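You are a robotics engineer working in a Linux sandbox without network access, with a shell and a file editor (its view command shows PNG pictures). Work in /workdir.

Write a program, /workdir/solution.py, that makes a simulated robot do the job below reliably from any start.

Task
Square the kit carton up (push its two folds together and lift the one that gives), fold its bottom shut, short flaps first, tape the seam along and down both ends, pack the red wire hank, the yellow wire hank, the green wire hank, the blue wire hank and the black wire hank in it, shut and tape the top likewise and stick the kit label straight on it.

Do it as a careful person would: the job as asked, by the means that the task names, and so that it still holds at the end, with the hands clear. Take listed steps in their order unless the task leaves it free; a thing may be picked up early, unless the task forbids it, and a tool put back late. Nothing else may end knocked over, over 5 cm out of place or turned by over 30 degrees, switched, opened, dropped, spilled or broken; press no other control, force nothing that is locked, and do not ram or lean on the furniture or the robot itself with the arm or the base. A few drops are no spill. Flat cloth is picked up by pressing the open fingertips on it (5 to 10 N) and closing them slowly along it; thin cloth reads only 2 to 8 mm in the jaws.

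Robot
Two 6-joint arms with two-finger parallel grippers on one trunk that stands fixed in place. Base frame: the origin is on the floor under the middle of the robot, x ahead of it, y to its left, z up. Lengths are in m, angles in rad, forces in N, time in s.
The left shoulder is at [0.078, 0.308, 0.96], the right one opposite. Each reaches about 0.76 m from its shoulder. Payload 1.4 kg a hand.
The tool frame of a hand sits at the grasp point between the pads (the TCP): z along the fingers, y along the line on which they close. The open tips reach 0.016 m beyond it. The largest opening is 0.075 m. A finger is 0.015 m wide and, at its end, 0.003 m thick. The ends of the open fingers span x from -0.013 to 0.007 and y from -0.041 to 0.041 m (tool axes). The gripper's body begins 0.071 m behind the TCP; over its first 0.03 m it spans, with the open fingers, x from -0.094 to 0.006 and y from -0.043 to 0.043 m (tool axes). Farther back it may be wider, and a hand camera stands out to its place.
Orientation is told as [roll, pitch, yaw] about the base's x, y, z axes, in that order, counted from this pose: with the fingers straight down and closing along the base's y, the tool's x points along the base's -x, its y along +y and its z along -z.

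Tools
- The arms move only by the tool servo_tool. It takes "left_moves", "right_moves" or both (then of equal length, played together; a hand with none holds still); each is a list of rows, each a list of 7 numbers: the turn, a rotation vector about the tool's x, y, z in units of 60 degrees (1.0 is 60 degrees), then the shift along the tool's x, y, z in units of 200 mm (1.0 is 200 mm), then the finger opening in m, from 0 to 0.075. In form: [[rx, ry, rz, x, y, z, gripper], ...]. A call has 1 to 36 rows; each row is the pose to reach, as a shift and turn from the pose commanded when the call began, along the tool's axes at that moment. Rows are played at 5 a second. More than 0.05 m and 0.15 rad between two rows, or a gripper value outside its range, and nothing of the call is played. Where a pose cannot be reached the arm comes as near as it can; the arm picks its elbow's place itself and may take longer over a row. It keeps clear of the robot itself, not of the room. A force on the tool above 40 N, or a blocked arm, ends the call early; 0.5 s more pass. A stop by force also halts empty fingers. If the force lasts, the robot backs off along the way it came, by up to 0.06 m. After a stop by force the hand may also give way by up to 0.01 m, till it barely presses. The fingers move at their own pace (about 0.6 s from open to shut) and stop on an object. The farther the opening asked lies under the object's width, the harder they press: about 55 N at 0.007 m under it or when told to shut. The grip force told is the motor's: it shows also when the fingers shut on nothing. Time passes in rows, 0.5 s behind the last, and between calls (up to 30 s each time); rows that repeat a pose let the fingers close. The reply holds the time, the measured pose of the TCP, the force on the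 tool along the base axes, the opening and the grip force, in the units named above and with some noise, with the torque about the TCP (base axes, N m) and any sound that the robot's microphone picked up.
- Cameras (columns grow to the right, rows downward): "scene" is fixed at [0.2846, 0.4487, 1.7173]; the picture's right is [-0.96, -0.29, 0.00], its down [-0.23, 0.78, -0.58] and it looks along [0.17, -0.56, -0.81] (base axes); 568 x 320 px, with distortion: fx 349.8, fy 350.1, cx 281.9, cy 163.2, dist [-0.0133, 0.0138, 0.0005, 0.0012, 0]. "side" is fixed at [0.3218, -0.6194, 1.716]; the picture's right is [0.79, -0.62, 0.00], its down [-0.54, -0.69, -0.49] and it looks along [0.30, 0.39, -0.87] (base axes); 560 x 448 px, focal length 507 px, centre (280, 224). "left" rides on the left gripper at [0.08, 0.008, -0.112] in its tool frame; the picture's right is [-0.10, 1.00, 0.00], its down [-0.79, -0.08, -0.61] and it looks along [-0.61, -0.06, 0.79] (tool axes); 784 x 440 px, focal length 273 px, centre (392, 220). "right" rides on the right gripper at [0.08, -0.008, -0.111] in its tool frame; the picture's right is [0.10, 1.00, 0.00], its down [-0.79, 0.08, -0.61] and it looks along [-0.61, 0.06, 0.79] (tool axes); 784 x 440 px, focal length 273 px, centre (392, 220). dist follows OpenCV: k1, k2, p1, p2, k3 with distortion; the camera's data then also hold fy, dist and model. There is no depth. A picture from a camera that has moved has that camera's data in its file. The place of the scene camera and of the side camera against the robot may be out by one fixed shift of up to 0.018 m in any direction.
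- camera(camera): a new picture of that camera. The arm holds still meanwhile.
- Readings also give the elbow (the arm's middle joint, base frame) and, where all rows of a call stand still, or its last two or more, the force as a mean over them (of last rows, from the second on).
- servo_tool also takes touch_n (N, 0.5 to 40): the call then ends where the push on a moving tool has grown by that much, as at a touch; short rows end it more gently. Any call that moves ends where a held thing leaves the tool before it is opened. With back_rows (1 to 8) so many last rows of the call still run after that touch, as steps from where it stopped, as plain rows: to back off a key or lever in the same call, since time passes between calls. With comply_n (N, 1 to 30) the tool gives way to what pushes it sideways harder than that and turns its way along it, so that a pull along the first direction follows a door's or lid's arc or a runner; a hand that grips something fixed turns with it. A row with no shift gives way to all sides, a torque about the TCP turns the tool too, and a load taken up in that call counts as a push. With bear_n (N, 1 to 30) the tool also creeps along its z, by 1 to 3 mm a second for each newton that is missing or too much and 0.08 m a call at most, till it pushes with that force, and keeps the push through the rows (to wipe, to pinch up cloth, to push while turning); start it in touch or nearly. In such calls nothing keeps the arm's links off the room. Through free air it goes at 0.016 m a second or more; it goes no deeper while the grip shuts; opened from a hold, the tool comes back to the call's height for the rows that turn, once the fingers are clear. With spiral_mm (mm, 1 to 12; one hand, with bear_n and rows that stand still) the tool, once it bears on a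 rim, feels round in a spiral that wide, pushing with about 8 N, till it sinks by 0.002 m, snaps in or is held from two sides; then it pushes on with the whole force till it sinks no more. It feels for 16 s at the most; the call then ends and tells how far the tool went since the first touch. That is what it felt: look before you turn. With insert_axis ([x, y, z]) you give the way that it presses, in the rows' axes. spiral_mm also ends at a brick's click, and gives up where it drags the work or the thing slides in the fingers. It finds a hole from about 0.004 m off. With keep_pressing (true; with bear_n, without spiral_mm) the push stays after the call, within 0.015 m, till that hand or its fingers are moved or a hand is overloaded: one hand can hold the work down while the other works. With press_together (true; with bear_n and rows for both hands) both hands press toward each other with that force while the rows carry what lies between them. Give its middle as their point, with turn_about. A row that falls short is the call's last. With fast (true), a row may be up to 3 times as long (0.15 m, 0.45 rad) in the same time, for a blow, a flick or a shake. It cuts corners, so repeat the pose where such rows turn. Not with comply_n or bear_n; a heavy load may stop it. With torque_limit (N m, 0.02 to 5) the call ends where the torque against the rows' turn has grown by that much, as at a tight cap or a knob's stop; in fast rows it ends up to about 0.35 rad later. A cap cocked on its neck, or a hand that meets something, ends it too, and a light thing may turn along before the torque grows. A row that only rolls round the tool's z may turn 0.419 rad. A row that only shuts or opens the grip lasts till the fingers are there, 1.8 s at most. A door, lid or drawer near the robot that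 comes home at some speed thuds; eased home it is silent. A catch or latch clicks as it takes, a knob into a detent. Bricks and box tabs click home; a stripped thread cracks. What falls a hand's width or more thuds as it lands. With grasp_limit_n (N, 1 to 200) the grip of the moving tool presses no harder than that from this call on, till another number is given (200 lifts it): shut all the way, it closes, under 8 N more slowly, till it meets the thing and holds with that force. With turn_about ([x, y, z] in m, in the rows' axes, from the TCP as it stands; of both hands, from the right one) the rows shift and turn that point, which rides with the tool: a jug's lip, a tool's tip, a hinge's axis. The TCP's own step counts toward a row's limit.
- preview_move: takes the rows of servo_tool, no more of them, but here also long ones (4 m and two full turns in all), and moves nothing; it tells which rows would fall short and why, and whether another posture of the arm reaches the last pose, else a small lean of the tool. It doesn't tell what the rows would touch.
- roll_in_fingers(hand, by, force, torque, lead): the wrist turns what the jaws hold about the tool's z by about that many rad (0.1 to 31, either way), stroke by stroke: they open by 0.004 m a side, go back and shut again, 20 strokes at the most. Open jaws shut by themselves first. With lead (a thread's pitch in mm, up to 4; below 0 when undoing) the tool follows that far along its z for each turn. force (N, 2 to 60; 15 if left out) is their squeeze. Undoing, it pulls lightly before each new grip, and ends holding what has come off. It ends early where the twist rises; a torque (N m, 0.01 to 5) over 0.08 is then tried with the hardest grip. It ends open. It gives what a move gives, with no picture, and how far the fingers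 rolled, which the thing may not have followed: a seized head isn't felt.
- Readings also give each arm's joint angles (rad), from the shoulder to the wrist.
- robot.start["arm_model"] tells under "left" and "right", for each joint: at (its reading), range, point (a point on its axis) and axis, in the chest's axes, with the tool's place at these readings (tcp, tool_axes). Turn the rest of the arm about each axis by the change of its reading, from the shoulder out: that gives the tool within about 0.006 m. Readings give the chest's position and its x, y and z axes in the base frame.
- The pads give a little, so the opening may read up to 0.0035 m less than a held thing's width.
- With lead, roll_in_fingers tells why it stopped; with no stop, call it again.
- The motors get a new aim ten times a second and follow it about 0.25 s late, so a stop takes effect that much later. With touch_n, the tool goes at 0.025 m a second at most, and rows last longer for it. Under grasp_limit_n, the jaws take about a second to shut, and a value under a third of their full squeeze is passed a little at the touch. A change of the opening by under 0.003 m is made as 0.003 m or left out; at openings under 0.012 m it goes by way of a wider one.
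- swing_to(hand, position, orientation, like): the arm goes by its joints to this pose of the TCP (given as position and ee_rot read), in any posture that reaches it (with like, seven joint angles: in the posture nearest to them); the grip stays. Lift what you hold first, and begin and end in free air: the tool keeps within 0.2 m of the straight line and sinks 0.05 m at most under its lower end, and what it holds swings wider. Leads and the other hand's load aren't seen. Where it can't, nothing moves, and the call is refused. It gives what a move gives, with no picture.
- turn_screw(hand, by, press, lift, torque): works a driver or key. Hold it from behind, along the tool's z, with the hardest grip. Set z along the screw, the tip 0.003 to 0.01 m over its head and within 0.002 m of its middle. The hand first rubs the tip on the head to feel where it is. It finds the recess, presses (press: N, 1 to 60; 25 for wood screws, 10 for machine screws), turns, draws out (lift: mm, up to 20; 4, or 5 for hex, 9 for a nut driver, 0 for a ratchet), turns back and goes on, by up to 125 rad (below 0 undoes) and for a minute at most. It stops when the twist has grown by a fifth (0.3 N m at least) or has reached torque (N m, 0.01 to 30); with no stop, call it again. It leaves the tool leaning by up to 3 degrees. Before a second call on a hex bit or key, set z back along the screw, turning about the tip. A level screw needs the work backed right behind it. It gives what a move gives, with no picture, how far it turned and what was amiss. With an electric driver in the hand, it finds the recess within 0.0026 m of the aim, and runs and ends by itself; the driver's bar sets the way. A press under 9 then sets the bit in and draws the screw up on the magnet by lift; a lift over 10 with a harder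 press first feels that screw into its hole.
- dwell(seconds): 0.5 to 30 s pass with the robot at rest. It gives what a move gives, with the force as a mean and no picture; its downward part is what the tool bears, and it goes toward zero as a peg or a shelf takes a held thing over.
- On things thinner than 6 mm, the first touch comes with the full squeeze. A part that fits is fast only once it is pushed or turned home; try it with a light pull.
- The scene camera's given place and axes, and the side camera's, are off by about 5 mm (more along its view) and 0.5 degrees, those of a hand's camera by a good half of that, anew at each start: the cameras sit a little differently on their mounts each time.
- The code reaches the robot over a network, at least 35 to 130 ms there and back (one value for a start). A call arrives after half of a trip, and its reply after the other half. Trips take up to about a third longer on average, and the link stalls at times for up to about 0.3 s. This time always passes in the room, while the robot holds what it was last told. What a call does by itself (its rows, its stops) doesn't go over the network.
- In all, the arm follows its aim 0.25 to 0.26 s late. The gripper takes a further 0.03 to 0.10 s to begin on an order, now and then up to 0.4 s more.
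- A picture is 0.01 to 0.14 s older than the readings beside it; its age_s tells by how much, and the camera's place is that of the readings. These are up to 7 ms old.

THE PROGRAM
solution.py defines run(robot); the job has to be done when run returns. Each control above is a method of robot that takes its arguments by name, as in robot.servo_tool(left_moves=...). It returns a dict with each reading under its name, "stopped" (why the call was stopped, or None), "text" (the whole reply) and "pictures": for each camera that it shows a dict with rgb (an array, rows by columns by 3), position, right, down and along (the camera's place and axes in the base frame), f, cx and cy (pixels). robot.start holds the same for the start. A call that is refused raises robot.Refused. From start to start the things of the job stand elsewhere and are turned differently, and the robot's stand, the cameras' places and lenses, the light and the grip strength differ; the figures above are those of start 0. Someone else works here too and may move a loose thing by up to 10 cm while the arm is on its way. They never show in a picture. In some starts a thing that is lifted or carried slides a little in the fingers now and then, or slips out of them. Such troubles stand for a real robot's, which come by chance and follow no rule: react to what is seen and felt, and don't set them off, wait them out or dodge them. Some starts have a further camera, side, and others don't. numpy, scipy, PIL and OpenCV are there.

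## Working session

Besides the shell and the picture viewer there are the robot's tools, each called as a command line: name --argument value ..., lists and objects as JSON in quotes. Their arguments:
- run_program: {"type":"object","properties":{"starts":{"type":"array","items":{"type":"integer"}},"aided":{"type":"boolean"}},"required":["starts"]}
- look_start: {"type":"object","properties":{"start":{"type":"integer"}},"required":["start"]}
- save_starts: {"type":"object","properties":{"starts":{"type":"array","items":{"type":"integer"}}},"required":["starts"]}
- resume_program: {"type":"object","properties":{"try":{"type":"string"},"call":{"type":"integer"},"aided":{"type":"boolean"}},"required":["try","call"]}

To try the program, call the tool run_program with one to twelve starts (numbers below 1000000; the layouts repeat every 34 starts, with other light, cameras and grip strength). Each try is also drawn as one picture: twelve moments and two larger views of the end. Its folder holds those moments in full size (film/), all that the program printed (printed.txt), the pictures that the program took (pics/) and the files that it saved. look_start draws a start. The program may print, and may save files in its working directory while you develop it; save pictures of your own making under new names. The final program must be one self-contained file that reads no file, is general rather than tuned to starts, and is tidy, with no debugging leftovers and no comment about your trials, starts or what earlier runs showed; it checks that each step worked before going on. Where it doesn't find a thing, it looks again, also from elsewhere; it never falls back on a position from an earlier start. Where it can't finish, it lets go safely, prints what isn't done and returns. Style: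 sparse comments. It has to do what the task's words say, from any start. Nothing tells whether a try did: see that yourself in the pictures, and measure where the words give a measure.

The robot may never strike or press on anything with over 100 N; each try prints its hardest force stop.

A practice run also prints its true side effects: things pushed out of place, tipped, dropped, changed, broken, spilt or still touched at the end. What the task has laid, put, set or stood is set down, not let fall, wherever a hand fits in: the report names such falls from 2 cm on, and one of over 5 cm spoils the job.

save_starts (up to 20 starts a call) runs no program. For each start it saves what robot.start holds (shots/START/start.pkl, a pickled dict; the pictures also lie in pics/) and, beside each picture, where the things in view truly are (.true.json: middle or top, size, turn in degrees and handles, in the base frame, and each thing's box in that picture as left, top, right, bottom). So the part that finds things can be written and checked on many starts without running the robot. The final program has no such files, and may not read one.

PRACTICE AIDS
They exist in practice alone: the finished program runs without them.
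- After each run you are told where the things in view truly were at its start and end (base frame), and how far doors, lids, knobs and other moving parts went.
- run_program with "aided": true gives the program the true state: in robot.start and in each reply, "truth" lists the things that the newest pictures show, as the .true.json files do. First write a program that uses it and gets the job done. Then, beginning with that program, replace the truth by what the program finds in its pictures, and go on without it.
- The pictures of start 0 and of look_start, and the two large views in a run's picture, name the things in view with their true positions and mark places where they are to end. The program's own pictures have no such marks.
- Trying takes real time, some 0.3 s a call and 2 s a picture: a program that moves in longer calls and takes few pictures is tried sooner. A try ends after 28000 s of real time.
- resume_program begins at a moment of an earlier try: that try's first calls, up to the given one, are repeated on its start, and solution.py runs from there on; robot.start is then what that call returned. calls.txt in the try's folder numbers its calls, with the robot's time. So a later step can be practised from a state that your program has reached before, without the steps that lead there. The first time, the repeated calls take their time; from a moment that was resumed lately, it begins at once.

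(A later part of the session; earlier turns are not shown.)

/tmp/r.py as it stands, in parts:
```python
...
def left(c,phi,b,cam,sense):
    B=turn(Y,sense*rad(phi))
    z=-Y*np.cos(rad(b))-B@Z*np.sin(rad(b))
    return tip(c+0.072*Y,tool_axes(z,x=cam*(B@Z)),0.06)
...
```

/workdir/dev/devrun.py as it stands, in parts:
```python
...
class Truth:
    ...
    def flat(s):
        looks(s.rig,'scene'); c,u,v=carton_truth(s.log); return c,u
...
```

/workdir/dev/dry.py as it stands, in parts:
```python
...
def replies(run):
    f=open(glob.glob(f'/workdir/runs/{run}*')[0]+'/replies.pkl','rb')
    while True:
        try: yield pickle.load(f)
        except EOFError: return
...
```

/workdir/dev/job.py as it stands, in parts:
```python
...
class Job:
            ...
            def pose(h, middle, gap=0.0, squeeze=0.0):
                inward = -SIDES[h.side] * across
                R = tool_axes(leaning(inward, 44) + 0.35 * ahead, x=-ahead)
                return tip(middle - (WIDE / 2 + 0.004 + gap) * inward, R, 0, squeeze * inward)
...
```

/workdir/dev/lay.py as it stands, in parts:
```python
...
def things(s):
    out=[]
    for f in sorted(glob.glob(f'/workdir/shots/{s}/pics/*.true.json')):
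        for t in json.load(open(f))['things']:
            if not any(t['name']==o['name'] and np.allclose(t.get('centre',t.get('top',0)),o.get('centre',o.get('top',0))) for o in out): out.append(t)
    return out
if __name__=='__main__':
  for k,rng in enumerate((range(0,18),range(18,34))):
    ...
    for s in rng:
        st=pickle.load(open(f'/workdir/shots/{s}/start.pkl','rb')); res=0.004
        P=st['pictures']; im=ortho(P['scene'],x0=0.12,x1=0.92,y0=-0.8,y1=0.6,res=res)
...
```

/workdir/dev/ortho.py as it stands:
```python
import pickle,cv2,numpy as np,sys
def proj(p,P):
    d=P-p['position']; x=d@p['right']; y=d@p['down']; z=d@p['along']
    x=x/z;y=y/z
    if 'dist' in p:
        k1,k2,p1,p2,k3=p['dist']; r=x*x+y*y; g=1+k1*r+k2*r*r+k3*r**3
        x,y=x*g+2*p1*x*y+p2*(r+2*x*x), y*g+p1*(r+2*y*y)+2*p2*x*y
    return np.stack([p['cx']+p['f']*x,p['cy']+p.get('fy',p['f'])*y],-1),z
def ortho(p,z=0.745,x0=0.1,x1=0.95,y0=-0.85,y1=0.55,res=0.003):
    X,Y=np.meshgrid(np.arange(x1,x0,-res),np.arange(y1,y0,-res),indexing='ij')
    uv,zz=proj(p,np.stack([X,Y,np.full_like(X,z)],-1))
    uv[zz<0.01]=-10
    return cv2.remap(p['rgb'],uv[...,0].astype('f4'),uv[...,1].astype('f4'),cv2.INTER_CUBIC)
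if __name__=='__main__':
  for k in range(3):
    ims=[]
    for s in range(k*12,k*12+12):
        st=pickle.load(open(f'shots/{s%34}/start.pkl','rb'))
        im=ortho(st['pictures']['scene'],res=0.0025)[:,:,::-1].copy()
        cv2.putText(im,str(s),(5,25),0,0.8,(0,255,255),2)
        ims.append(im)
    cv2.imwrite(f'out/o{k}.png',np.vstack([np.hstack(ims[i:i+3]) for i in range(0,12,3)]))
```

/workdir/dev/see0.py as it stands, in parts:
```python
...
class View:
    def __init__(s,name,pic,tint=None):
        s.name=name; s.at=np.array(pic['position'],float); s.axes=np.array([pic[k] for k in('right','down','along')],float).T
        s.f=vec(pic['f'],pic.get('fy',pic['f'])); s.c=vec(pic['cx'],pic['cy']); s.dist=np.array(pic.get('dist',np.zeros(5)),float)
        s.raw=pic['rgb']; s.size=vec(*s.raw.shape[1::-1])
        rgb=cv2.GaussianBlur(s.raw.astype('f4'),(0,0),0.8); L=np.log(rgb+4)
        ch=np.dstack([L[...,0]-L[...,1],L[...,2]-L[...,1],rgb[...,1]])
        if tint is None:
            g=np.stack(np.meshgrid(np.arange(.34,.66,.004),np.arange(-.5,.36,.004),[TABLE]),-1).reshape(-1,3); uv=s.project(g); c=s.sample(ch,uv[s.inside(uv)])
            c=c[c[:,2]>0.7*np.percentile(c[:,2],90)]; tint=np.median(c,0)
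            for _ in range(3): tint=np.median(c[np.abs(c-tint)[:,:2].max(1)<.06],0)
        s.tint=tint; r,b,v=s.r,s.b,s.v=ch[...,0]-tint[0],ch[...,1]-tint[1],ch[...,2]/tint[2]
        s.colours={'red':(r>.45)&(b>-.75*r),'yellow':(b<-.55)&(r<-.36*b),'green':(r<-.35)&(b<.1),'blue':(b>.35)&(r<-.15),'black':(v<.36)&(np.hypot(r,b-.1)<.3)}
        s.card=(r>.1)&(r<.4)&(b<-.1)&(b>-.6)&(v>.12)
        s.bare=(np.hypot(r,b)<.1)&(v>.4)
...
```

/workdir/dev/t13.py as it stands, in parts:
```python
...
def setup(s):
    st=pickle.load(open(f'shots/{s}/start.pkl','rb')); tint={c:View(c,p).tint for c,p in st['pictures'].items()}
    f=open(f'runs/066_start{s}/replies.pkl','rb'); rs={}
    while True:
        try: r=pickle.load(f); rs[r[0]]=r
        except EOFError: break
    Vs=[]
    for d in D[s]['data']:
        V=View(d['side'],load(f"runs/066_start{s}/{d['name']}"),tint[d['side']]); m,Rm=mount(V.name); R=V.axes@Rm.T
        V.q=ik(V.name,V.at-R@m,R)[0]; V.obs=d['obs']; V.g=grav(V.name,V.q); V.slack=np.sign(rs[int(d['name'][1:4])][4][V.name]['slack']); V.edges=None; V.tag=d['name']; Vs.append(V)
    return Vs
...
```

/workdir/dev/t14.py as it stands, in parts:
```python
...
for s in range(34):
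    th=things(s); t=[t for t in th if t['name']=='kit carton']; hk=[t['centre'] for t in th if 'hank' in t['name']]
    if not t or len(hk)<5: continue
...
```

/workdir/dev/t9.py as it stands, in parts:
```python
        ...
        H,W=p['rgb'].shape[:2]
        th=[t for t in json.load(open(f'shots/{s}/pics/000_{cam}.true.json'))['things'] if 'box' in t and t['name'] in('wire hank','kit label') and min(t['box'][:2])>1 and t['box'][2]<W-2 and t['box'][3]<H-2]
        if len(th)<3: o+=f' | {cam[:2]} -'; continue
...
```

View /workdir/out/a.png

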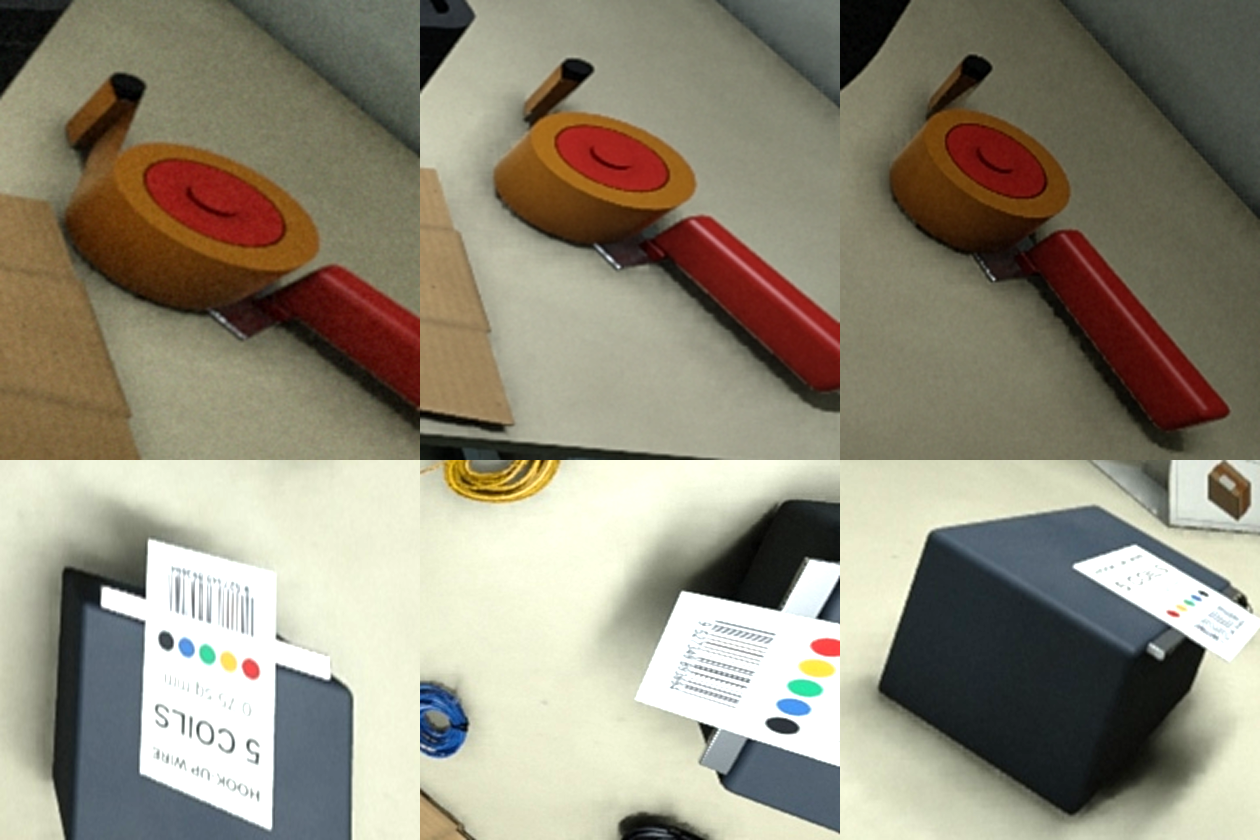

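```bash
cd /workdir; mkdir -p src old; cp -r dev old/dev1; cat > src/kin.py <<'E'
import cv2
import numpy as np
from scipy.optimize import least_squares
from scipy.spatial.transform import Rotation

X, Y, Z = np.eye(3)
LEVEL = X + Y
DOWN = np.diag([-1.0, 1.0, -1.0])
TABLE = 0.74
rad = np.radians


class Failed(Exception):
    pass


def vec(*a):
    return np.array(a, float)


def norm(v):
    return float(np.linalg.norm(v))


def unit(v):
    return np.asarray(v, float) / (norm(v) + 1e-12)


def wrap(a, period=2 * np.pi):
    return (a + period / 2) % period - period / 2


def az(angle):
    return vec(np.cos(angle), np.sin(angle), 0)


def heading(v):
    return float(np.arctan2(v[1], v[0]))


def at_height(p, z):
    return vec(p[0], p[1], z)


def cross(a, b):
    return vec(a[1] * b[2] - a[2] * b[1], a[2] * b[0] - a[0] * b[2], a[0] * b[1] - a[1] * b[0])


def exp_rot(rv):
    return cv2.Rodrigues(np.asarray(rv, float))[0]


def log_rot(R):
    return Rotation.from_matrix(R).as_rotvec()


def turn(axis, angle):
    return exp_rot(unit(axis) * angle)


def from_rpy(rpy):
    return Rotation.from_euler('xyz', rpy).as_matrix() @ DOWN


def to_rpy(R):
    return Rotation.from_matrix(R @ DOWN).as_euler('xyz')


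def tool_axes(z, y=None, x=None):
    z = unit(z)
    if y is None:
        y = cross(z, x)
    y = unit(y - z * np.dot(y, z))
    return np.column_stack([cross(y, z), y, z])


def leaning(toward, degrees):
    """Finger direction: down, tipped toward a level direction."""
    return toward * np.sin(rad(degrees)) - Z * np.cos(rad(degrees))


SIDES = {'left': 1, 'right': -1}
UPPER, FORE, FORE_BEND, WRIST = 0.264, 0.25224, 0.24017, 0.074
WRIST_TO_TCP = vec(0.044, 0.0, 0.1663)
Q_LOW = vec(-2.58, -1.536, 0.035, -1.536, -1.536, -2.06)
Q_HIGH = vec(2.58, 2.059, 3.054, 1.536, 1.536, 2.06)


class Arm:
    """Kinematics in the motors' angles; offset is what the joints truly add to them."""

    def __init__(self, side, offset=np.zeros(6)):
        self.base = vec(0.06, 0.3 * SIDES[side], 0.96)
        self.offset = offset

    def chain(self, q):
        """Shoulder, elbow, two wrist points, the TCP and the tool's axes."""
        q = q + self.offset
        out = az(q[0])
        pts = [self.base + 0.02 * out]
        pitch = q[1] + q[2] + q[3]
        for length, a in ((UPPER, q[1]), (FORE, q[1] + q[2] - FORE_BEND), (WRIST, pitch)):
            pts.append(pts[-1] + length * (np.sin(a) * out + np.cos(a) * Z))
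        R = exp_rot(Z * q[0]) @ exp_rot(Y * pitch) @ exp_rot(X * q[4]) @ exp_rot(Z * q[5])
        return pts + [pts[-1] + R @ WRIST_TO_TCP], R

    def tcp(self, q):
        pts, R = self.chain(q)
        return pts[4], R

    def ik(self, p, R):
        """Joint angles and their least distance from a limit (below 0: out of reach)."""
        w = p - R @ WRIST_TO_TCP - self.base
        yaw = heading(w)
        M = exp_rot(-Z * yaw) @ R
        pitch = np.arctan2(M[0, 2], M[2, 2]) % (2 * np.pi)
        r = np.hypot(w[0], w[1]) - 0.02 - WRIST * np.sin(pitch)
        h = w[2] - WRIST * np.cos(pitch)
        d = np.hypot(r, h)
        bend = np.arccos(min(max((d * d - UPPER ** 2 - FORE ** 2) / (2 * UPPER * FORE), -1), 1))
        q1 = np.arctan2(r, h) - np.arctan2(FORE * np.sin(bend), UPPER + FORE * np.cos(bend))
        q2 = bend + FORE_BEND
        q = vec(yaw, q1, q2, wrap(pitch - q1 - q2), -np.arcsin(min(max(M[1, 2], -1), 1)),
                np.arctan2(M[1, 0], M[1, 1])) - self.offset
        return q, min((q - Q_LOW).min(), (Q_HIGH - q).min(), 8 * (UPPER + FORE - d))

    def outward(self, p):
        return unit((p - self.base) * LEVEL)

    def eased(self, p, R, most=0.45, spare=0.03):
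        """R, pitched outward just as far as the arm needs to reach p."""
        across = cross(Z, self.outward(p))
        best, best_margin = R, self.ik(p, R)[1]
        for angle in np.arange(0.02, most, 0.02):
            if best_margin >= spare:
                break
            pitched = turn(across, -angle) @ R
            margin = self.ik(p, pitched)[1]
            if margin > best_margin + 0.005:
                best, best_margin = pitched, margin
        return best

    def jacobian(self, q):
        pts, R = self.chain(q)
        across = cross(Z, az(q[0] + self.offset[0]))
        axes = [Z, across, across, across, (R @ turn(Z, -q[5] - self.offset[5]))[:, 0], R[:, 2]]
        pivots = [self.base, *pts[:4], pts[3]]
        return np.array([[*cross(a, pts[4] - c), *a] for a, c in zip(axes, pivots)]).T
E
cat > src/motion.py <<'E'
from kin import *

DRY_FRICTION = vec(0.006, -0.004, 0.019, 0.020, 0.0175, 0.017)
LOAD_FRICTION = vec(0, 0.08, 0, 0.09, 0.07, 0)
BIAS = vec(0, -0.001, -0.004, 0, 0, 0)
STIFFNESS = vec(80, 80, 80, 10, 10, 10)
OPEN = 0.075


class Hand:
    """One arm: its goal (p, R, g), the joint command that makes up for friction and load, and the readings."""

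    def __init__(self, side, reply):
        self.side, self.sign = side, SIDES[side]
        self.told, self.arm = Arm(side), Arm(side)
        self.g, self.weight = OPEN, None
        self.read(reply)
        self.resync()
        self.exact = True

    def read(self, reply):
        s = self.side
        self.q = self.told.ik(vec(*reply[s + '_position']), from_rpy(reply[s + '_ee_rot']))[0]
        self.pos, self.rot = self.arm.tcp(self.q)
        self.force = vec(*reply.get(s + '_mean force', reply[s + '_wrist_force']))
        self.opening = reply[s + '_opening']

    def resync(self):
        self.p, self.R = self.pos, self.rot
        self.goal, self.command = self.q.copy(), self.q.copy()
        self.slack, self.push = np.zeros((2, 6))
        self.exact = False

    def calibrate(self, offset):
        self.arm = Arm(self.side, offset)
        self.p, self.R = self.arm.tcp(self.goal)
        self.pos, self.rot = self.arm.tcp(self.q)

    def friction(self, q):
        """How far each joint stays behind its command."""
        middle = self.arm.tcp(q)[1] @ vec(-0.034, 0, -0.106)
        levers = self.arm.jacobian(q).T @ np.r_[Z, cross(middle, Z)]
        return DRY_FRICTION + LOAD_FRICTION * np.abs(levers) * (1.2 if self.weight else 1)

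    def sag(self, q, push=np.zeros(6)):
        """Joint offsets that carry what the hand holds and give a push at the TCP."""
        if self.weight:
            newtons, centre = self.weight
            push = push + np.r_[newtons * Z, cross(self.arm.tcp(q)[1] @ centre, newtons * Z)]
        return self.arm.jacobian(q).T @ push / STIFFNESS + BIAS


def blend(a, b, t):
    return a[0] + (b[0] - a[0]) * t, a[1] @ exp_rot(log_rot(a[1].T @ b[1]) * t), b[2], a[3] + (b[3] - a[3]) * t


def steps_between(a, b, step, swing):
    return max(norm(b[0] - a[0]) / step, norm(log_rot(a[1].T @ b[1])) / swing)


class Rig:
    def __init__(self, robot):
        self.robot = robot
        self.left, self.right = self.hands = Hand('left', robot.start), Hand('right', robot.start)
        self.heard = ''

    def call(self, name, **args):
        reply = getattr(self.robot, name)(**args)
        if 'left_position' in reply:
            self.left.read(reply)
            self.right.read(reply)
        self.heard += str(reply.get('heard', ''))
        return reply

    def play(self, plans, **options):
        """plans: {hand: [(joint command, opening), ...]}. True if all of it was played."""
        rows = {h: [] for h in plans}
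        last = {h: h.command for h in plans}
        for i in range(len(next(iter(plans.values())))):
            aim = {h: np.clip(plan[i][0], Q_LOW + 0.01, Q_HIGH - 0.01) for h, plan in plans.items()}
            n = int(max(steps_between(h.told.tcp(last[h]), h.told.tcp(aim[h]), 0.046, 0.14) for h in plans)) + 1
            for h in plans:
                rows[h] += [(last[h] + (aim[h] - last[h]) * (k + 1) / n, plans[h][i][1]) for k in range(n)]
            last = aim
        total = len(next(iter(rows.values())))
        size = int(np.ceil(total / np.ceil(total / 36)))
        for first in range(0, total, size):
            moves = {}
            for h in plans:
                p0, R0 = h.told.tcp(h.command)
                poses = [(*h.told.tcp(q), g) for q, g in rows[h][first:first + size]]
                moves[h.side + '_moves'] = [np.r_[log_rot(R0.T @ R) * 3 / np.pi, R0.T @ (p - p0) * 5, g].tolist()
                                            for p, R, g in poses]
            reply = self.call('servo_tool', **moves, **options)
            for h in plans:
                h.command, h.g = rows[h][first:first + size][-1]
            if reply['stopped'] or 'out of reach' in reply['text']:
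                for h in plans:
                    h.resync()
                    if not reply['stopped']:
                        self.swing(h, h.pos, h.rot)
                return False
        return True

    def move(self, paths, step=0.03, swing=0.12, hold=1, **options):
        """paths: {hand: [(p, R, g[, push]), ...]}, played together; None keeps a value."""
        poses = {h: [(h.p, h.R, h.g, h.push)] for h in paths}
        for i in range(max(map(len, paths.values()))):
            legs = {}
            for h, path in paths.items():
                a = poses[h][-1]
                b = path[i] if i < len(path) else a
                push = np.r_[b[3], np.zeros(6)][:6] if len(b) > 3 and b[3] is not None else np.zeros(6)
                legs[h] = a, (*(old if new is None else new for old, new in zip(a[:3], b)), push)
            n = max(1, int(np.ceil(max(steps_between(a, b, step, swing) for a, b in legs.values()) - 1e-6)))
            for h, (a, b) in legs.items():
                poses[h] += [blend(a, b, (k + 1) / n) for k in range(n)]
        poses = {h: [(p, h.arm.eased(p, R), *rest) for p, R, *rest in v[1:]] for h, v in poses.items()}
        solved = {h: [h.arm.ik(*pose[:2]) for pose in v] for h, v in poses.items()}
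        for h, v in solved.items():
            worst = int(np.argmin([margin for q, margin in v]))
            if v[worst][1] < -0.03:
                raise Failed(f'the {h.side} hand cannot reach {poses[h][worst][0].round(3)} {v[worst][0].round(2)}')
        plans = {h: [] for h in paths}
        for h, v in solved.items():
            for (q, margin), (p, R, g, push) in zip(v, poses[h]):
                friction = h.friction(q)
                h.slack = np.clip(h.slack + 6 * (q - h.goal), -friction, friction)
                h.goal, h.p, h.R, h.push = q, p, R, push
                plans[h].append((q + h.slack + h.sag(q, push), g))
            plans[h] += plans[h][-1:] * hold
        return self.play(plans, **options)

    def travel(self, paths, **options):
        """Like move, but by the joints from waypoint to waypoint, which keeps them within their ranges."""
        dense = {h: [] for h in paths}
        last = {h: (h.p, h.R) for h in paths}
        for i in range(max(map(len, paths.values()))):
            legs = {}
            for h, path in paths.items():
                p, R, g = path[min(i, len(path) - 1)][:3]
                p, R = last[h][0] if p is None else p, last[h][1] if R is None else R
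                legs[h] = h.arm.ik(*last[h])[0], h.arm.ik(p, h.arm.eased(p, R))[0], g
                last[h] = h.arm.tcp(legs[h][1])
            n = int(max(max(steps_between(h.arm.tcp(a), last[h], 0.034, 0.11), np.abs(b - a).max() / 0.2)
                        for h, (a, b, g) in legs.items())) + 1
            for h, (a, b, g) in legs.items():
                dense[h] += [(*h.arm.tcp(a + (b - a) * (k + 1) / n), g) for k in range(n)]
        return self.move(dense, step=0.045, swing=0.14, **options)

    def go(self, hand, p=None, R=None, g=None, push=None, **options):
        return self.move({hand: [(p, R, g, push)]}, **options)

    def settle(self, *hands, tol=0.003, tries=2):
        """In free air, correct the command till the readings meet the goal."""
        for h in hands:
            if not h.exact:
                self.swing(h, h.p, h.R)
        for _ in range(tries):
            plans = {}
            for h in hands:
                if steps_between((h.pos, h.rot), (h.p, h.R), tol, 8 * tol) > 1:
                    miss, friction = h.goal - h.q, 0.9 * h.friction(h.goal)
                    lag = h.command - h.q - h.sag(h.goal)
                    h.slack = np.where(miss > 0.003, np.maximum(lag, friction),
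                                       np.where(miss < -0.003, np.minimum(lag, -friction), h.slack))
                    plans[h] = [(h.goal + h.slack + h.sag(h.goal), h.g)] * 2
            if not plans:
                return
            self.play(plans)

    def swing(self, hand, p, R):
        q = hand.arm.ik(p, R)[0]
        position, axes = hand.told.tcp(q)
        reply = self.call('swing_to', hand=hand.side, position=position.tolist(), orientation=to_rpy(axes).tolist())
        hand.resync()
        if not reply['stopped']:
            hand.p, hand.R, hand.goal, hand.command, hand.exact = p, R, q, q, True
E
cat > src/see.py <<'E'
from motion import *

LONG, WIDE, HIGH, FLAP, BOARD = 0.2, 0.14, 0.091, 0.07, 0.0036
HANK_Z, LABEL_Z = TABLE + 0.012, TABLE + 0.075
COLOURS = 'red', 'yellow', 'green', 'blue', 'black'
BACKLASH = 0.002
CELL = 0.005
GRID = np.stack(np.meshgrid(np.arange(0.1, 0.9, CELL), np.arange(-0.8, 0.45, CELL), [0], indexing='ij'), -1)[:, :, 0]
CORNERS = np.array([(a, b, c) for a in (-1, 1) for b in (-1, 1) for c in (-1, 1)])


def disc(r):
    return cv2.getStructuringElement(cv2.MORPH_ELLIPSE, (2 * r + 1, 2 * r + 1))


def morph(mask, how, r):
    return cv2.morphologyEx(mask.astype('u1'), how, disc(r)) > 0


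def blur(a, sigma):
    return cv2.GaussianBlur(a.astype('f4'), (0, 0), sigma)


def mount(side):
    """Place and axes of a hand's camera in its tool frame."""
    s = SIDES[side]
    return vec(0.0803, 0.0078 * s, -0.1113), tool_axes(vec(-0.6093, -0.0597 * s, 0.7906), x=vec(-0.0995 * s, 0.995, 0))


class View:
    """One picture: where its camera stood, and its pixels sorted by colour against the bare table's."""

    def __init__(self, name, picture, tint=None, lag=0):
        self.name = name
        self.told = vec(*picture['position']), np.array([picture[k] for k in ('right', 'down', 'along')], float).T
        self.at, self.axes = self.told
        if name in SIDES:
            place, axes = mount(name)
            R = self.axes @ axes.T
            self.q = Arm(name).ik(self.at - R @ place, R)[0] - lag
        self.f = vec(picture['f'], picture.get('fy', picture['f']))
        self.centre = vec(picture['cx'], picture['cy']) - 0.5
        self.dist = vec(*picture.get('dist', np.zeros(5)))
        self.size = vec(*picture['rgb'].shape[1::-1])
        rgb = blur(picture['rgb'], 0.8)
        logs = np.log(rgb + 4)
        pixels = np.dstack([logs[..., 0] - logs[..., 1], logs[..., 2] - logs[..., 1], rgb[..., 1]])
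        self.tint = self.table_tint(pixels) if tint is None else tint
        r, b, v = pixels[..., 0] - self.tint[0], pixels[..., 1] - self.tint[1], pixels[..., 2] / self.tint[2]
        self.bright = v
        self.masks = m = {
            'red': (r > 0.45) & (b > -0.75 * r), 'yellow': (b < -0.55) & (r < -0.36 * b),
            'green': (r < -0.35) & (b < 0.1), 'blue': (b > 0.35) & (r < -0.15),
            'black': (v < 0.36) & (np.hypot(r, b - 0.1) < 0.3),
            'tape': (b < -0.6) & (r > -0.3 * b) & (r < -b),
            'bare': (np.hypot(r, b) < 0.09) & (v > 0.4),
            'white': (np.hypot(r, b - 0.14) < 0.08) & (v > 0.7),
            'slate': (np.hypot(r + 0.14, b - 0.3) < 0.12) & (v > 0.2) & (v < 0.7)}
        m['card'] = (r > 0.1) & (r < 0.42) & (b < -0.1) & (b > -0.65) & (v > 0.1) | m['tape']

    def table_tint(self, pixels):
        uv = self.project(GRID[48:112, 60:230].reshape(-1, 3) + TABLE * Z)
        found = self.sample(pixels, uv[self.inside(uv)])
        found = found[found[:, 2] > 0.7 * np.percentile(found[:, 2], 90)]
        tint = found[np.argmax([(np.abs(found - c)[:, :2].max(1) < 0.03).sum() for c in found[::40]]) * 40]
        for _ in range(3):
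            tint = np.median(found[np.abs(found - tint)[:, :2].max(1) < 0.06], 0)
        return tint

    def place(self, fix):
        """fix: the camera's shift and turn on its mount, then its arm's joint offsets."""
        if self.name in SIDES:
            p, R = Arm(self.name, fix[6:]).tcp(self.q)
            place, axes = mount(self.name)
            self.at, self.axes = p + R @ (place + fix[:3]), R @ exp_rot(fix[3:6]) @ axes
        else:
            self.at, self.axes = self.told[0] + fix[:3], exp_rot(fix[3:6]) @ self.told[1]
        return self

    def depth(self, points):
        return (points - self.at) @ self.axes[:, 2]

    def project(self, points):
        d = (points - self.at) @ self.axes
        xy = d[..., :2] / np.maximum(d[..., 2:], 0.005)
        if self.dist.any():
            k1, k2, p1, p2, k3 = self.dist
            x, y = xy[..., :1], xy[..., 1:]
            r = np.minimum(x * x + y * y, 2)
            xy = xy * (1 + k1 * r + k2 * r * r + k3 * r ** 3 + 2 * p1 * y + 2 * p2 * x) + r * (p2, p1)
        return xy * self.f + self.centre

    def on_level(self, uv, z):
        xy = (uv - self.centre) / self.f
        if self.dist.any():
            xy = cv2.undistortPoints(xy.reshape(1, 1, 2), np.eye(3), self.dist).ravel()
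        ray = self.axes @ np.r_[xy, 1]
        return self.at + ray * (z - self.at[2]) / min(ray[2], -1e-3)

    def inside(self, uv, margin=1):
        return ((uv >= margin) & (uv <= self.size - 1 - margin)).all(-1)

    def sample(self, image, uv):
        i = np.clip(np.round(uv), 0, self.size - 1).astype(int)
        return image[i[..., 1], i[..., 0]]

    def shows(self, mask, points):
        uv = self.project(points)
        return self.sample(self.masks[mask], uv) & self.inside(uv)

    def hanks(self, colour, z=HANK_Z):
        """Pixel and place of each coil of that colour that lies free and in full view."""
        labels, stats, middles = cv2.connectedComponentsWithStats(morph(self.masks[colour], cv2.MORPH_CLOSE, 1).astype('u1'))[1:]
        patch = np.stack(np.meshgrid(*[np.linspace(-0.05, 0.05, 101)] * 2, [0]), -1)[:, :, 0]
        found = []
        for i in np.flatnonzero(stats[1:, 4] > 30) + 1:
            p = self.on_level(middles[i], z)
            ray = p - self.at
            if not (0.1 < p[0] < 0.9 and -0.8 < p[1] < 0.6 and -ray[2] > 0.4 * norm(ray)
                    and 0.025 < stats[i, 2:4].max() * self.depth(p) / self.f[0] < 0.16):
                continue
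            uv = self.project(p + patch)
            body = morph(self.sample(labels, uv) == i, cv2.MORPH_OPEN, 1)
            body = morph(morph(body, cv2.MORPH_CLOSE, 4), cv2.MORPH_OPEN, 3).astype('u1')
            if body.sum() < 400:
                continue
            body = cv2.fillConvexPoly(body, cv2.convexHull(cv2.findNonZero(body)), 1) > 0
            ring = uv[morph(body, cv2.MORPH_DILATE, 9) & ~morph(body, cv2.MORPH_DILATE, 4)]
            if (1100 < body.sum() < 5000 and ((self.sample(self.bright, ring) > 0.28) & self.inside(ring)).mean() > 0.93
                    and self.sample(self.masks['bare'], ring).mean() > 0.5):
                p = p + patch[body].mean(0)
                found.append((self.project(p), p))
        return found


def brick(middle, half, axes=np.eye(3)):
    return middle + (CORNERS * half) @ axes


class Model:
    """Convex parts of one colour. state: x, y, heading, then what else of its shape is fitted."""
    colour, behind, spread = 'card', None, ()

    def __init__(self, *state):
        self.state = vec(*state)

    def parts(self, state):
        return [part @ turn(Z, -state[2]) + at_height(state, TABLE) for part in self.shape(state[3:])]

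    @property
    def origin(self):
        return at_height(self.state, TABLE)

    @property
    def axes(self):
        return turn(Z, self.state[2])

    def masks(self, view):
        own = view.masks[self.colour]
        return own, ~own & (view.bright > 0.3)

    def outline(self, view, reach):
        """Points on the outline (as pairs of corners and a share), their normals, and that edge in the picture."""
        parts = self.parts(self.state)
        corners = np.vstack(parts)
        uv, first, hulls, marks = view.project(corners), 0, [], []
        for part in parts:
            a = first + cv2.convexHull(uv[first:first + len(part)].astype('f4'), returnPoints=False).ravel()
            b = np.roll(a, -1)
            first += len(part)
            if view.depth(part).min() > 0.02:
                length = np.hypot(*(uv[b] - uv[a]).T) + 1e-9
                normals = (uv[b] - uv[a])[:, ::-1] * (1, -1) / length[:, None]
                hulls.append((normals, (normals * uv[a]).sum(1)))
                for i, j, n, count in zip(a, b, normals, np.minimum(np.round(length / 7), 14).astype(int)):
                    marks += [(i, j, (k + 0.5) / count, *n) for k in range(count)]
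        marks = np.array(marks).reshape(-1, 5)
        uv, normals = view.project(between(corners, marks)), marks[:, 3:]
        seen = view.inside(uv, 3)
        for sides, offsets in hulls:
            seen &= ((uv + 0.3 * normals) @ sides.T > offsets).any(1)
        marks, uv = marks[seen], uv[seen]
        steps = np.arange(-reach - 2, reach + 3.6, 0.5)
        line = uv[:, None] + steps[:, None] * marks[:, None, 3:]
        own, behind = (view.sample(mask, line) & view.inside(line) for mask in self.masks(view))
        edge = own[:, :-11] & own[:, 2:-9] & own[:, 4:-7] & ~own[:, 5:-6] & behind[:, 9:-2] & behind[:, 11:]
        nearest = np.where(edge, np.abs(steps[4:-7]), 1e3).argmin(1)
        found = line[np.arange(len(line)), nearest + 4] + 0.25 * marks[:, 3:]
        return marks[edge.any(1)], found[edge.any(1)]

    def cover(self, views):
        """A function of the state: its own colour less the background within the outline, in shares of all seen."""
        maps = []
        for view in views:
            own, behind = self.masks(view)
            maps.append(cv2.resize(own.astype('f4') - behind, None, fx=0.5, fy=0.5, interpolation=cv2.INTER_AREA))
        sizes = None

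        def score(state):
            nonlocal sizes
            parts, sums = self.parts(state), []
            for view, values in zip(views, maps):
                canvas = np.zeros(values.shape, 'u1')
                for part in parts:
                    uv = np.clip(view.project(part) * 4 - 2, -3e4, 3e4).astype('i4')
                    cv2.fillConvexPoly(canvas, cv2.convexHull(uv), 1, cv2.LINE_8, 3)
                sums.append(cv2.mean(values, canvas)[0] * cv2.countNonZero(canvas))
            if sizes is None:
                sizes = vec(*[(v.f[0] / max(norm(self.origin - v.at), 0.3)) ** 2 / 4 for v in views])
            return float((sums / sizes).mean())
        return score

    def search(self, views, turns=(0,), step=0.03):
        """Slide and turn the model till it covers most of its colour."""
        score, results = self.cover(views), []
        moves = np.eye(3, len(self.state)) * vec(1, 1, 9)[:, None]

        def climb(state, sizes):
            best = score(state)
            for size in sizes:
                for _ in range(6):
                    value, k = max((score(state + size * m), k) for k, m in enumerate([*moves, *-moves]))
                    if value <= best:
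                        break
                    best, state = value, state + size * [*moves, *-moves][k]
            return best, state
        for angle in turns:
            results.append(climb(self.state + angle * moves[2] / 9, (step, step / 2)))
        self.score, self.state = climb(max(results, key=lambda r: r[0])[1], (step / 4, step / 8))
        return self

    def refine(self, views, reaches=(8, 4, 2)):
        """Fit the outline to the pictures' edges."""
        guess, spread = self.state, np.r_[0.03, 0.03, 0.2, self.spread]
        for reach in reaches:
            edges = [(view, *self.outline(view, reach)) for view in views]

            def misses(x):
                corners = np.vstack(self.parts(guess + x * spread))
                return np.concatenate([edge_misses(corners, *e) for e in edges] + [2 * x])
            fit = least_squares(misses, (self.state - guess) / spread, loss='cauchy', f_scale=0.3 * reach + 0.4, max_nfev=6)
            self.state = guess + fit.x * spread
        self.support = int((np.abs(fit.fun[:-len(guess)]) < 1.5).sum())
        return self

    def misfit(self, views):
        """The shares of background within the outline and of its own colour just outside."""
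        within, around = np.ones(2), np.ones(2)
        for view in views:
            canvas = np.zeros(view.bright.shape, 'u1')
            for part in self.parts(self.state):
                cv2.fillConvexPoly(canvas, cv2.convexHull(np.clip(view.project(part).round(), -3e4, 3e4).astype('i4')), 1)
            own, behind = self.masks(view)
            inner = morph(canvas, cv2.MORPH_ERODE, 2)
            ring = morph(canvas, cv2.MORPH_DILATE, 6) & ~morph(canvas, cv2.MORPH_DILATE, 2)
            within += behind[inner].sum(), own[inner].sum()
            around += own[ring].sum(), behind[ring].sum()
        return within[0] / within.sum(), around[0] / around.sum()


def between(corners, marks):
    a, b = corners[marks[:, 0].astype(int)], corners[marks[:, 1].astype(int)]
    return a + (b - a) * marks[:, 2:3]


def edge_misses(corners, view, marks, found):
    return ((view.project(between(corners, marks)) - found) * marks[:, 3:]).sum(1)


class Carton(Model):
    """Beyond its pose, the state holds the angle at the folds and those of the short and long flaps that point up."""
    RESTS = {'lying': np.eye(3), 'inverted': turn(X, -np.pi / 2), 'upright': turn(X, np.pi / 2), 'on end': turn(Y, np.pi / 2)}

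    def __init__(self, rest, middle, angle, walls=90, short=0, long=0, sealed=False, give=(8, 8, 8)):
        super().__init__(*middle[:2], angle, *rad([walls, short, long, short, long]))
        self.rest, self.sealed, self.spread = rest, sealed, rad([*give, *give[1:]])

    def shape(self, angles):
        walls = X * np.cos(angles[0]) + Z * np.sin(angles[0])
        inward = cross(Y, walls)
        lift = BOARD / 2 * np.cos(angles[0]) ** 2 * Z
        panels = [(-WIDE / 2 * walls - lift, X, Z), (-LONG / 2 * X + lift, walls, inward),
                  (WIDE / 2 * walls + lift, X, -Z), (LONG / 2 * X - lift, walls, -inward)]
        parts = []
        for k, (middle, along, inward) in enumerate(panels):
            width, hinge = (WIDE, HIGH / 2 - BOARD) if k % 2 else (LONG, HIGH / 2)
            parts.append(brick(middle, (width / 2, hinge, BOARD / 2), np.array([along, Y, inward])))
            for end in (-1, 1):
                angle = angles[(2, 1, 4, 3)[k]] if (end < 0) == (self.rest == 'inverted') else np.pi / 2 * self.sealed
                out = end * Y * np.cos(angle) + inward * np.sin(angle)
                parts.append(brick(middle + end * hinge * Y + FLAP / 2 * out, (width / 2 - 0.002, FLAP / 2, BOARD / 2),
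                                   np.array([along, out, cross(along, out)])))
        parts = np.array(parts) @ self.RESTS[self.rest].T
        return parts - parts[..., 2].min() * Z


class Gun(Model):
    """The tape gun on its side: the red core of its roll, at the origin, and its red handle."""
    colour = 'red'

    def shape(self, _):
        core = np.array([0.038 * az(a) + 0.055 * Z for a in np.arange(20) * np.pi / 10])
        return core, brick(vec(-0.125, -0.026, 0.029), (0.062, 0.011, 0.022))


class Label(Model):
    colour, height = 'white', LABEL_Z

    def shape(self, _):
        return [brick((self.height - TABLE) * Z, (0.045, 0.028, 0.0002))]

    def masks(self, view):
        own = morph(view.masks['white'], cv2.MORPH_CLOSE, 2)
        return own, ~own & (view.bright > 0.15)
E
cat > dev/vis.py <<'E'
import sys; sys.path.insert(0,'/workdir/src')
from see import *
import pickle,glob,os,json
np.set_printoptions(precision=3,suppress=True,linewidth=200)
def load(f): return dict(pickle.load(open(f[:-3]+'pkl','rb')),rgb=cv2.imread(f)[:,:,::-1])
def replies(run):
    f=open(glob.glob(f'/workdir/runs/{run}*')[0]+'/replies.pkl','rb')
    while True:
        try: yield pickle.load(f)
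        except EOFError: return
def overlay(V,rgb,models,size=390,pad=1.35,wire=True):
    P=np.vstack([p for m in models for p in m.parts(m.state)]); uv=V.project(P); lo,hi=np.clip(uv.min(0),0,V.size),np.clip(uv.max(0),0,V.size); c=(lo+hi)/2; k=size/max((hi-lo).max()*pad,40)
    M=np.array([[k,0,size/2-k*c[0]],[0,k,size/2-k*c[1]]]); im=cv2.warpAffine(cv2.convertScaleAbs(rgb[:,:,::-1],alpha=190/V.tint[2]),M,(size,size),flags=cv2.INTER_CUBIC)
    px=lambda q:np.clip((q-c)*k*16+size*8,-1e6,1e6).round().astype('i4')
    for m in models:
        if wire:
            for p in m.parts(m.state): cv2.polylines(im,[cv2.convexHull(px(V.project(p)))],True,(255,80,0),1,16,4)
        for e in m.outline(V,3)[1]: cv2.circle(im,tuple(map(int,px(e))),20,(0,255,0),-1,16,4)
    cv2.putText(im,getattr(V,'tag',V.name),(3,14),0,.5,(0,255,255),1); return im
def grid(ims,cols=4,name='a'):
    ims=list(ims)
    while len(ims)%cols: ims.append(ims[0]*0)
    cv2.imwrite(f'/workdir/out/{name}.png',np.vstack([np.hstack(ims[i:i+cols]) for i in range(0,len(ims),cols)]))
E
```

```text
(no output)
```

```bash
cd /workdir; sed -i 's/^LONG, WIDE, HIGH, FLAP, BOARD = .*/LONG, WIDE, HIGH, FLAP, BOARD = 0.2, 0.14, 0.091, 0.071, 0.0036/' src/see.py; cat >> src/see.py <<'E'


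def votes(views, mask, z):
    """For each cell of the level z: how many views show that colour there."""
    return sum(view.shows(mask, GRID + z * Z).astype('f4') for view in views)


def peak(values):
    return GRID[np.unravel_index(np.argmax(values), values.shape)]


def near(p, radius):
    return np.linalg.norm((GRID - p)[..., :2], axis=-1) < radius


def agreed(points, radius):
    """Indices of the largest group of points that lie together."""
    gaps = np.array([[norm(a - b) for a in points] for b in points])
    return np.flatnonzero(gaps[np.argmax(np.exp(-(gaps / radius) ** 2).sum(1))] < 1.5 * radius)


class Eyes:
    def __init__(self, rig):
        self.rig = rig
        self.fixed = [name for name in rig.robot.start['pictures'] if name not in SIDES]
        self.fix = {name: np.zeros(12 if name in SIDES else 6) for name in [*SIDES, *self.fixed]}
        self.tint, self.hanks = {}, {}
        self.carton = self.gun = self.label = None

    def shoot(self, name):
        lag = BACKLASH * np.sign(getattr(self.rig, name).slack) if name in SIDES else 0
        return name, self.rig.call('camera', camera=name)['pictures'][name], lag

    def view(self, name, picture, lag):
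        return View(name, picture, self.tint.get(name), lag).place(self.fix[name])

    def look(self, *names):
        return [self.view(*self.shoot(name)) for name in names]

    def sight_hanks(self, views, radius):
        sightings = []
        for colour in COLOURS:
            found = [(view, colour, uv, p) for view in views for uv, p in view.hanks(colour)]
            if found:
                found = [found[i] for i in agreed([f[3] for f in found], radius)]
                weights = [(view.f[0] / norm(p - view.at)) ** 2 for view, _, _, p in found]
                self.hanks[colour] = np.average([f[3] for f in found], 0, weights)
                sightings += [f[:3] for f in found]
        return sightings

    def adjust(self, views, sightings, models, reach):
        """Fit the cameras' mounts, the joints' offsets and the things' places to all views at once."""
        mounts = np.r_[[0.003] * 3, [0.005] * 3]
        blocks = [(np.r_[mounts, rad([1, 0.5, 0.4, 3, 3, 3])] if name in SIDES else mounts * np.repeat([4, 2], 3), 0 * fix, fix)
                  for name, fix in self.fix.items()]
        blocks += [(vec(0.1, 0.1, 0.002), at_height(p, HANK_Z), p) for p in self.hanks.values()]
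        blocks += [(np.r_[0.1, 0.1, 1, m.spread], m.state.copy(), m.state) for m in models]
        fringe = np.full(len(self.fix), 0.5)
        blocks += [(0 * fringe + 0.4, fringe.copy(), fringe)]
        spread, prior, now = (np.concatenate(column) for column in zip(*blocks))
        edges = [[(view, *m.outline(view, reach)) for view in views] for m in models]
        placed = {}

        def misses(x):
            for (_, _, values), new in zip(blocks, np.split(prior + x * spread, np.cumsum([len(b[0]) for b in blocks]))):
                values[:] = new
            for view in views:
                if not np.array_equal(placed.get(view), self.fix[view.name]):
                    placed[view] = self.fix[view.name].copy()
                    view.place(placed[view])
            pixels = [view.project(self.hanks[colour]) - uv for view, colour, uv in sightings]
            for m, seen in zip(models, edges):
                corners, inset = np.vstack(m.parts(m.state)), dict(zip(self.fix, fringe))
                pixels += [0.4 * (edge_misses(corners, *e) - inset[e[0].name]) for e in seen]
            pixels = np.concatenate(pixels) / 0.6
            scale = 0.5 * reach + 0.5
            return np.r_[np.sign(pixels) * scale * np.sqrt(np.log1p((pixels / scale) ** 2)), x]
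        fit = least_squares(misses, (now - prior) / spread, max_nfev=7, ftol=1e-3)
        return float(np.percentile(np.abs(misses(fit.x)[:-len(spread)]), 85))

    def find_flat(self, views):
        start = peak(blur(votes(views, 'card', TABLE + 0.008) - votes(views, 'tape', TABLE + 0.008), 14))
        return Carton('lying', start, 0, walls=2, give=(0.5, 0.1, 0.1)).search(views, rad([0, 45, 90, 135]))

    def face_flat(self, views, flat):
        """Of the upper layer's two panels the short one lies at the low fold; a slot parts their flaps."""
        def slot(offset):
            spots = np.array([[(offset + a, side * b, 0.009) for side in (-1, 1) for b in np.linspace(0.052, 0.104, 9)]
                              for a in np.linspace(-0.012, 0.012, 25)]) @ flat.axes.T + flat.origin
            depths = []
            for view in views:
                uv = view.project(spots)
                values = view.sample(view.bright, uv)
                clear = view.sample(view.masks['card'], uv)[[0, -1]].all(0) & view.inside(uv).all(0)
                if clear.sum() > 4:
                    profile = values[:, clear].mean(1)
                    depths.append(1 - profile.min() / np.median(profile))
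            return np.mean(depths) if depths else 0
        self.slots=slot(-0.03), slot(0.03)
        if slot(0.03) > slot(-0.03):
            flat.state[2] += np.pi
        flat.state[2] = wrap(flat.state[2])

    def find_gun(self, views):
        start = peak(blur(votes(views, 'tape', TABLE + 0.045), 9))
        return Gun(*start[:2], 0).search(views, rad(np.arange(0, 360, 45)), 0.02).refine(views)

    def find_label(self, views):
        slate, white = votes(views, 'slate', LABEL_Z), votes(views, 'white', LABEL_Z)
        feeder = peak(blur(slate, 8))
        start = peak((blur(white, 4) - blur(white, 12)) * near(feeder, 0.11))
        label = Label(*start[:2], heading(feeder - start)).search(views, rad([0, -40, 40]), 0.012).refine(views)
        if label.axes[:, 0] @ (feeder - label.origin) < 0:
            label.state[2] += np.pi
        return label

    def survey(self, shots):
        """Calibrate cameras and arms on the things that lie about, and map the table."""
        self.tint = {}
        tints = [(shot[0], self.view(*shot).tint) for shot in shots]
        self.tint = {name: np.median([t for n, t in tints if n == name], 0) for name in self.fix}
        views = [self.view(*shot) for shot in shots]
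        self.adjust(views, self.sight_hanks(views, 0.05), [], 16)
        sightings = self.sight_hanks(views, 0.02)
        self.carton = self.find_flat(views)
        self.adjust(views, sightings, [self.carton], 12)
        self.face_flat(views, self.carton)
        self.adjust(views, sightings, [self.carton], 5)
        self.gun, self.label = self.find_gun(views), self.find_label(views)
        error = self.adjust(views, sightings, [self.carton, self.gun, self.label], 3)
        for hand in self.rig.hands:
            hand.calibrate(self.fix[hand.side][6:].copy())
        self.views=views
        return error
E
cat > dev/t15.py <<'E'
from vis import *
from lay import things
import time,types
def fake(s):
    st=pickle.load(open(f'/workdir/shots/{s}/start.pkl','rb')); return Rig(types.SimpleNamespace(start=st)),st
def report(E,th):
    o=''
    HK=[vec(*t['centre']) for t in th if 'hank' in t['name']]
    o+='hk '+' '.join(f"{c[:3]}{min(((p-h)[:2]*1000 for h in HK),key=norm).round().astype(int)}" for c,p in E.hanks.items())
    for t in th:
        a=rad(t.get('yaw',0)); u=az(a)
        if t['name']=='kit carton': m,p=E.carton,vec(*t['centre'])+.0715*u
        elif 'gun' in t['name']: m,p=E.gun,vec(*t['centre'])+.0345*u+.008*cross(Z,u)
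        elif t['name']=='kit label': m,p,a=E.label,vec(*t['centre']),a+np.pi/2
        else: continue
        o+=f" {type(m).__name__}{(((m.state[:3]-p)@turn(Z,a))[:2]*1000).round().astype(int)}{np.degrees(wrap(m.state[2]-a)):.1f}"
    return o
if __name__=='__main__':
  for s in map(int,sys.argv[1].split(',')):
    rig,st=fake(s); E=Eyes(rig); rs={r[0]:r for r in replies(f'066_start{s}')}
    th=things(s); th+=[t for r in rs.values() for t in r[3].get('truth') or [] if 'gun' in t['name']][:1]
    shots=[(n,p,0) for n,p in st['pictures'].items()]; fs=sorted(glob.glob(f'/workdir/runs/066_start{s}/c*t.jpg'))
    for f in fs[::int(sys.argv[2])]:
        n=f.split('_')[-1][:-4]; shots.append((n,load(f),BACKLASH*np.sign(rs[int(os.path.basename(f)[1:4])][4][n]['slack'])))
    t=time.time(); e=E.survey(shots)
    print(s,f'{time.time()-t:.0f}s err {e:.2f}',report(E,th),np.round(E.slots,2),'\n   ',*[np.degrees(E.fix[h][6:]).round(1) for h in SIDES])
    ims=[]
    for m in(E.gun,E.label):
        best=sorted(range(len(shots)),key=lambda i:-len(m.outline(E.views[i],3)[0]))[:4]; ims+=[overlay(E.views[i],shots[i][1]['rgb'],[m]) for i in best]
    grid(ims)
E
cd dev; (python t15.py 0,6,31 3 > /tmp/a.txt 2>&1 & python t15.py 33,29 3 > /tmp/b.txt 2>&1; wait); cat /tmp/a.txt /tmp/b.txt | sed 's/  */ /g; s/\[ /[/g; s/\. / /g; s/\.\]/]/g'
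```

```text
0 7s err 1.76 hk red[-6 -9] yel[-3 -6] gre[3 -19] blu[-37 -15] bla[-24 -11] Carton[1 -14]-1.7 Label[-16 -1]0.7 [0.13 0.07] 
 [-0 0 0 0 0 0] [0 -0 -0 -0 0 -0]
6 6s err 2.43 hk red[3 -12] yel[-3 -15] gre[10 3] blu[8 -10] bla[-2 -23] Carton[16 2]1.3 Label[-9 -13]-0.5 Gun[-5 -3]34.2 [0.04 0.25] 
 [-0 0 0 0 0 0] [-0 -0 -0 -0 0 -0]
31 5s err 2.40 hk red[4 3] yel[-2 13] gre[14 7] blu[3 6] bla[8 -9] Carton[0 7]0.4 Label[8 -1]-6.0 Gun[14 7]-3.8 [0.02 0.31] 
 [0 -0 0 0 0 -0] [0 0 0 0 -0 0]
33 7s err 1.94 hk red[2 10] yel[8 10] gre[9 15] blu[4 10] bla[9 5] Carton[-11 -7]-1.9 Label[4 -1]-2.0 Gun[-11 19]-4.6 [0.02 0.31] 
 [-0 -0 -0 0 0 -0] [-0 0 0 -0 0 -0]
29 5s err 2.02 hk red[1 -3] yel[9 2] gre[1 -8] blu[1 -17] bla[0 -11] Carton[8 1]-1.7 Label[-3 -8]-0.8 Gun[-3 -11]-5.2 [0.03 0.32] 
 [-0 0 0 0 -0 0] [-0 -0 -0 -0 0 -0]
```

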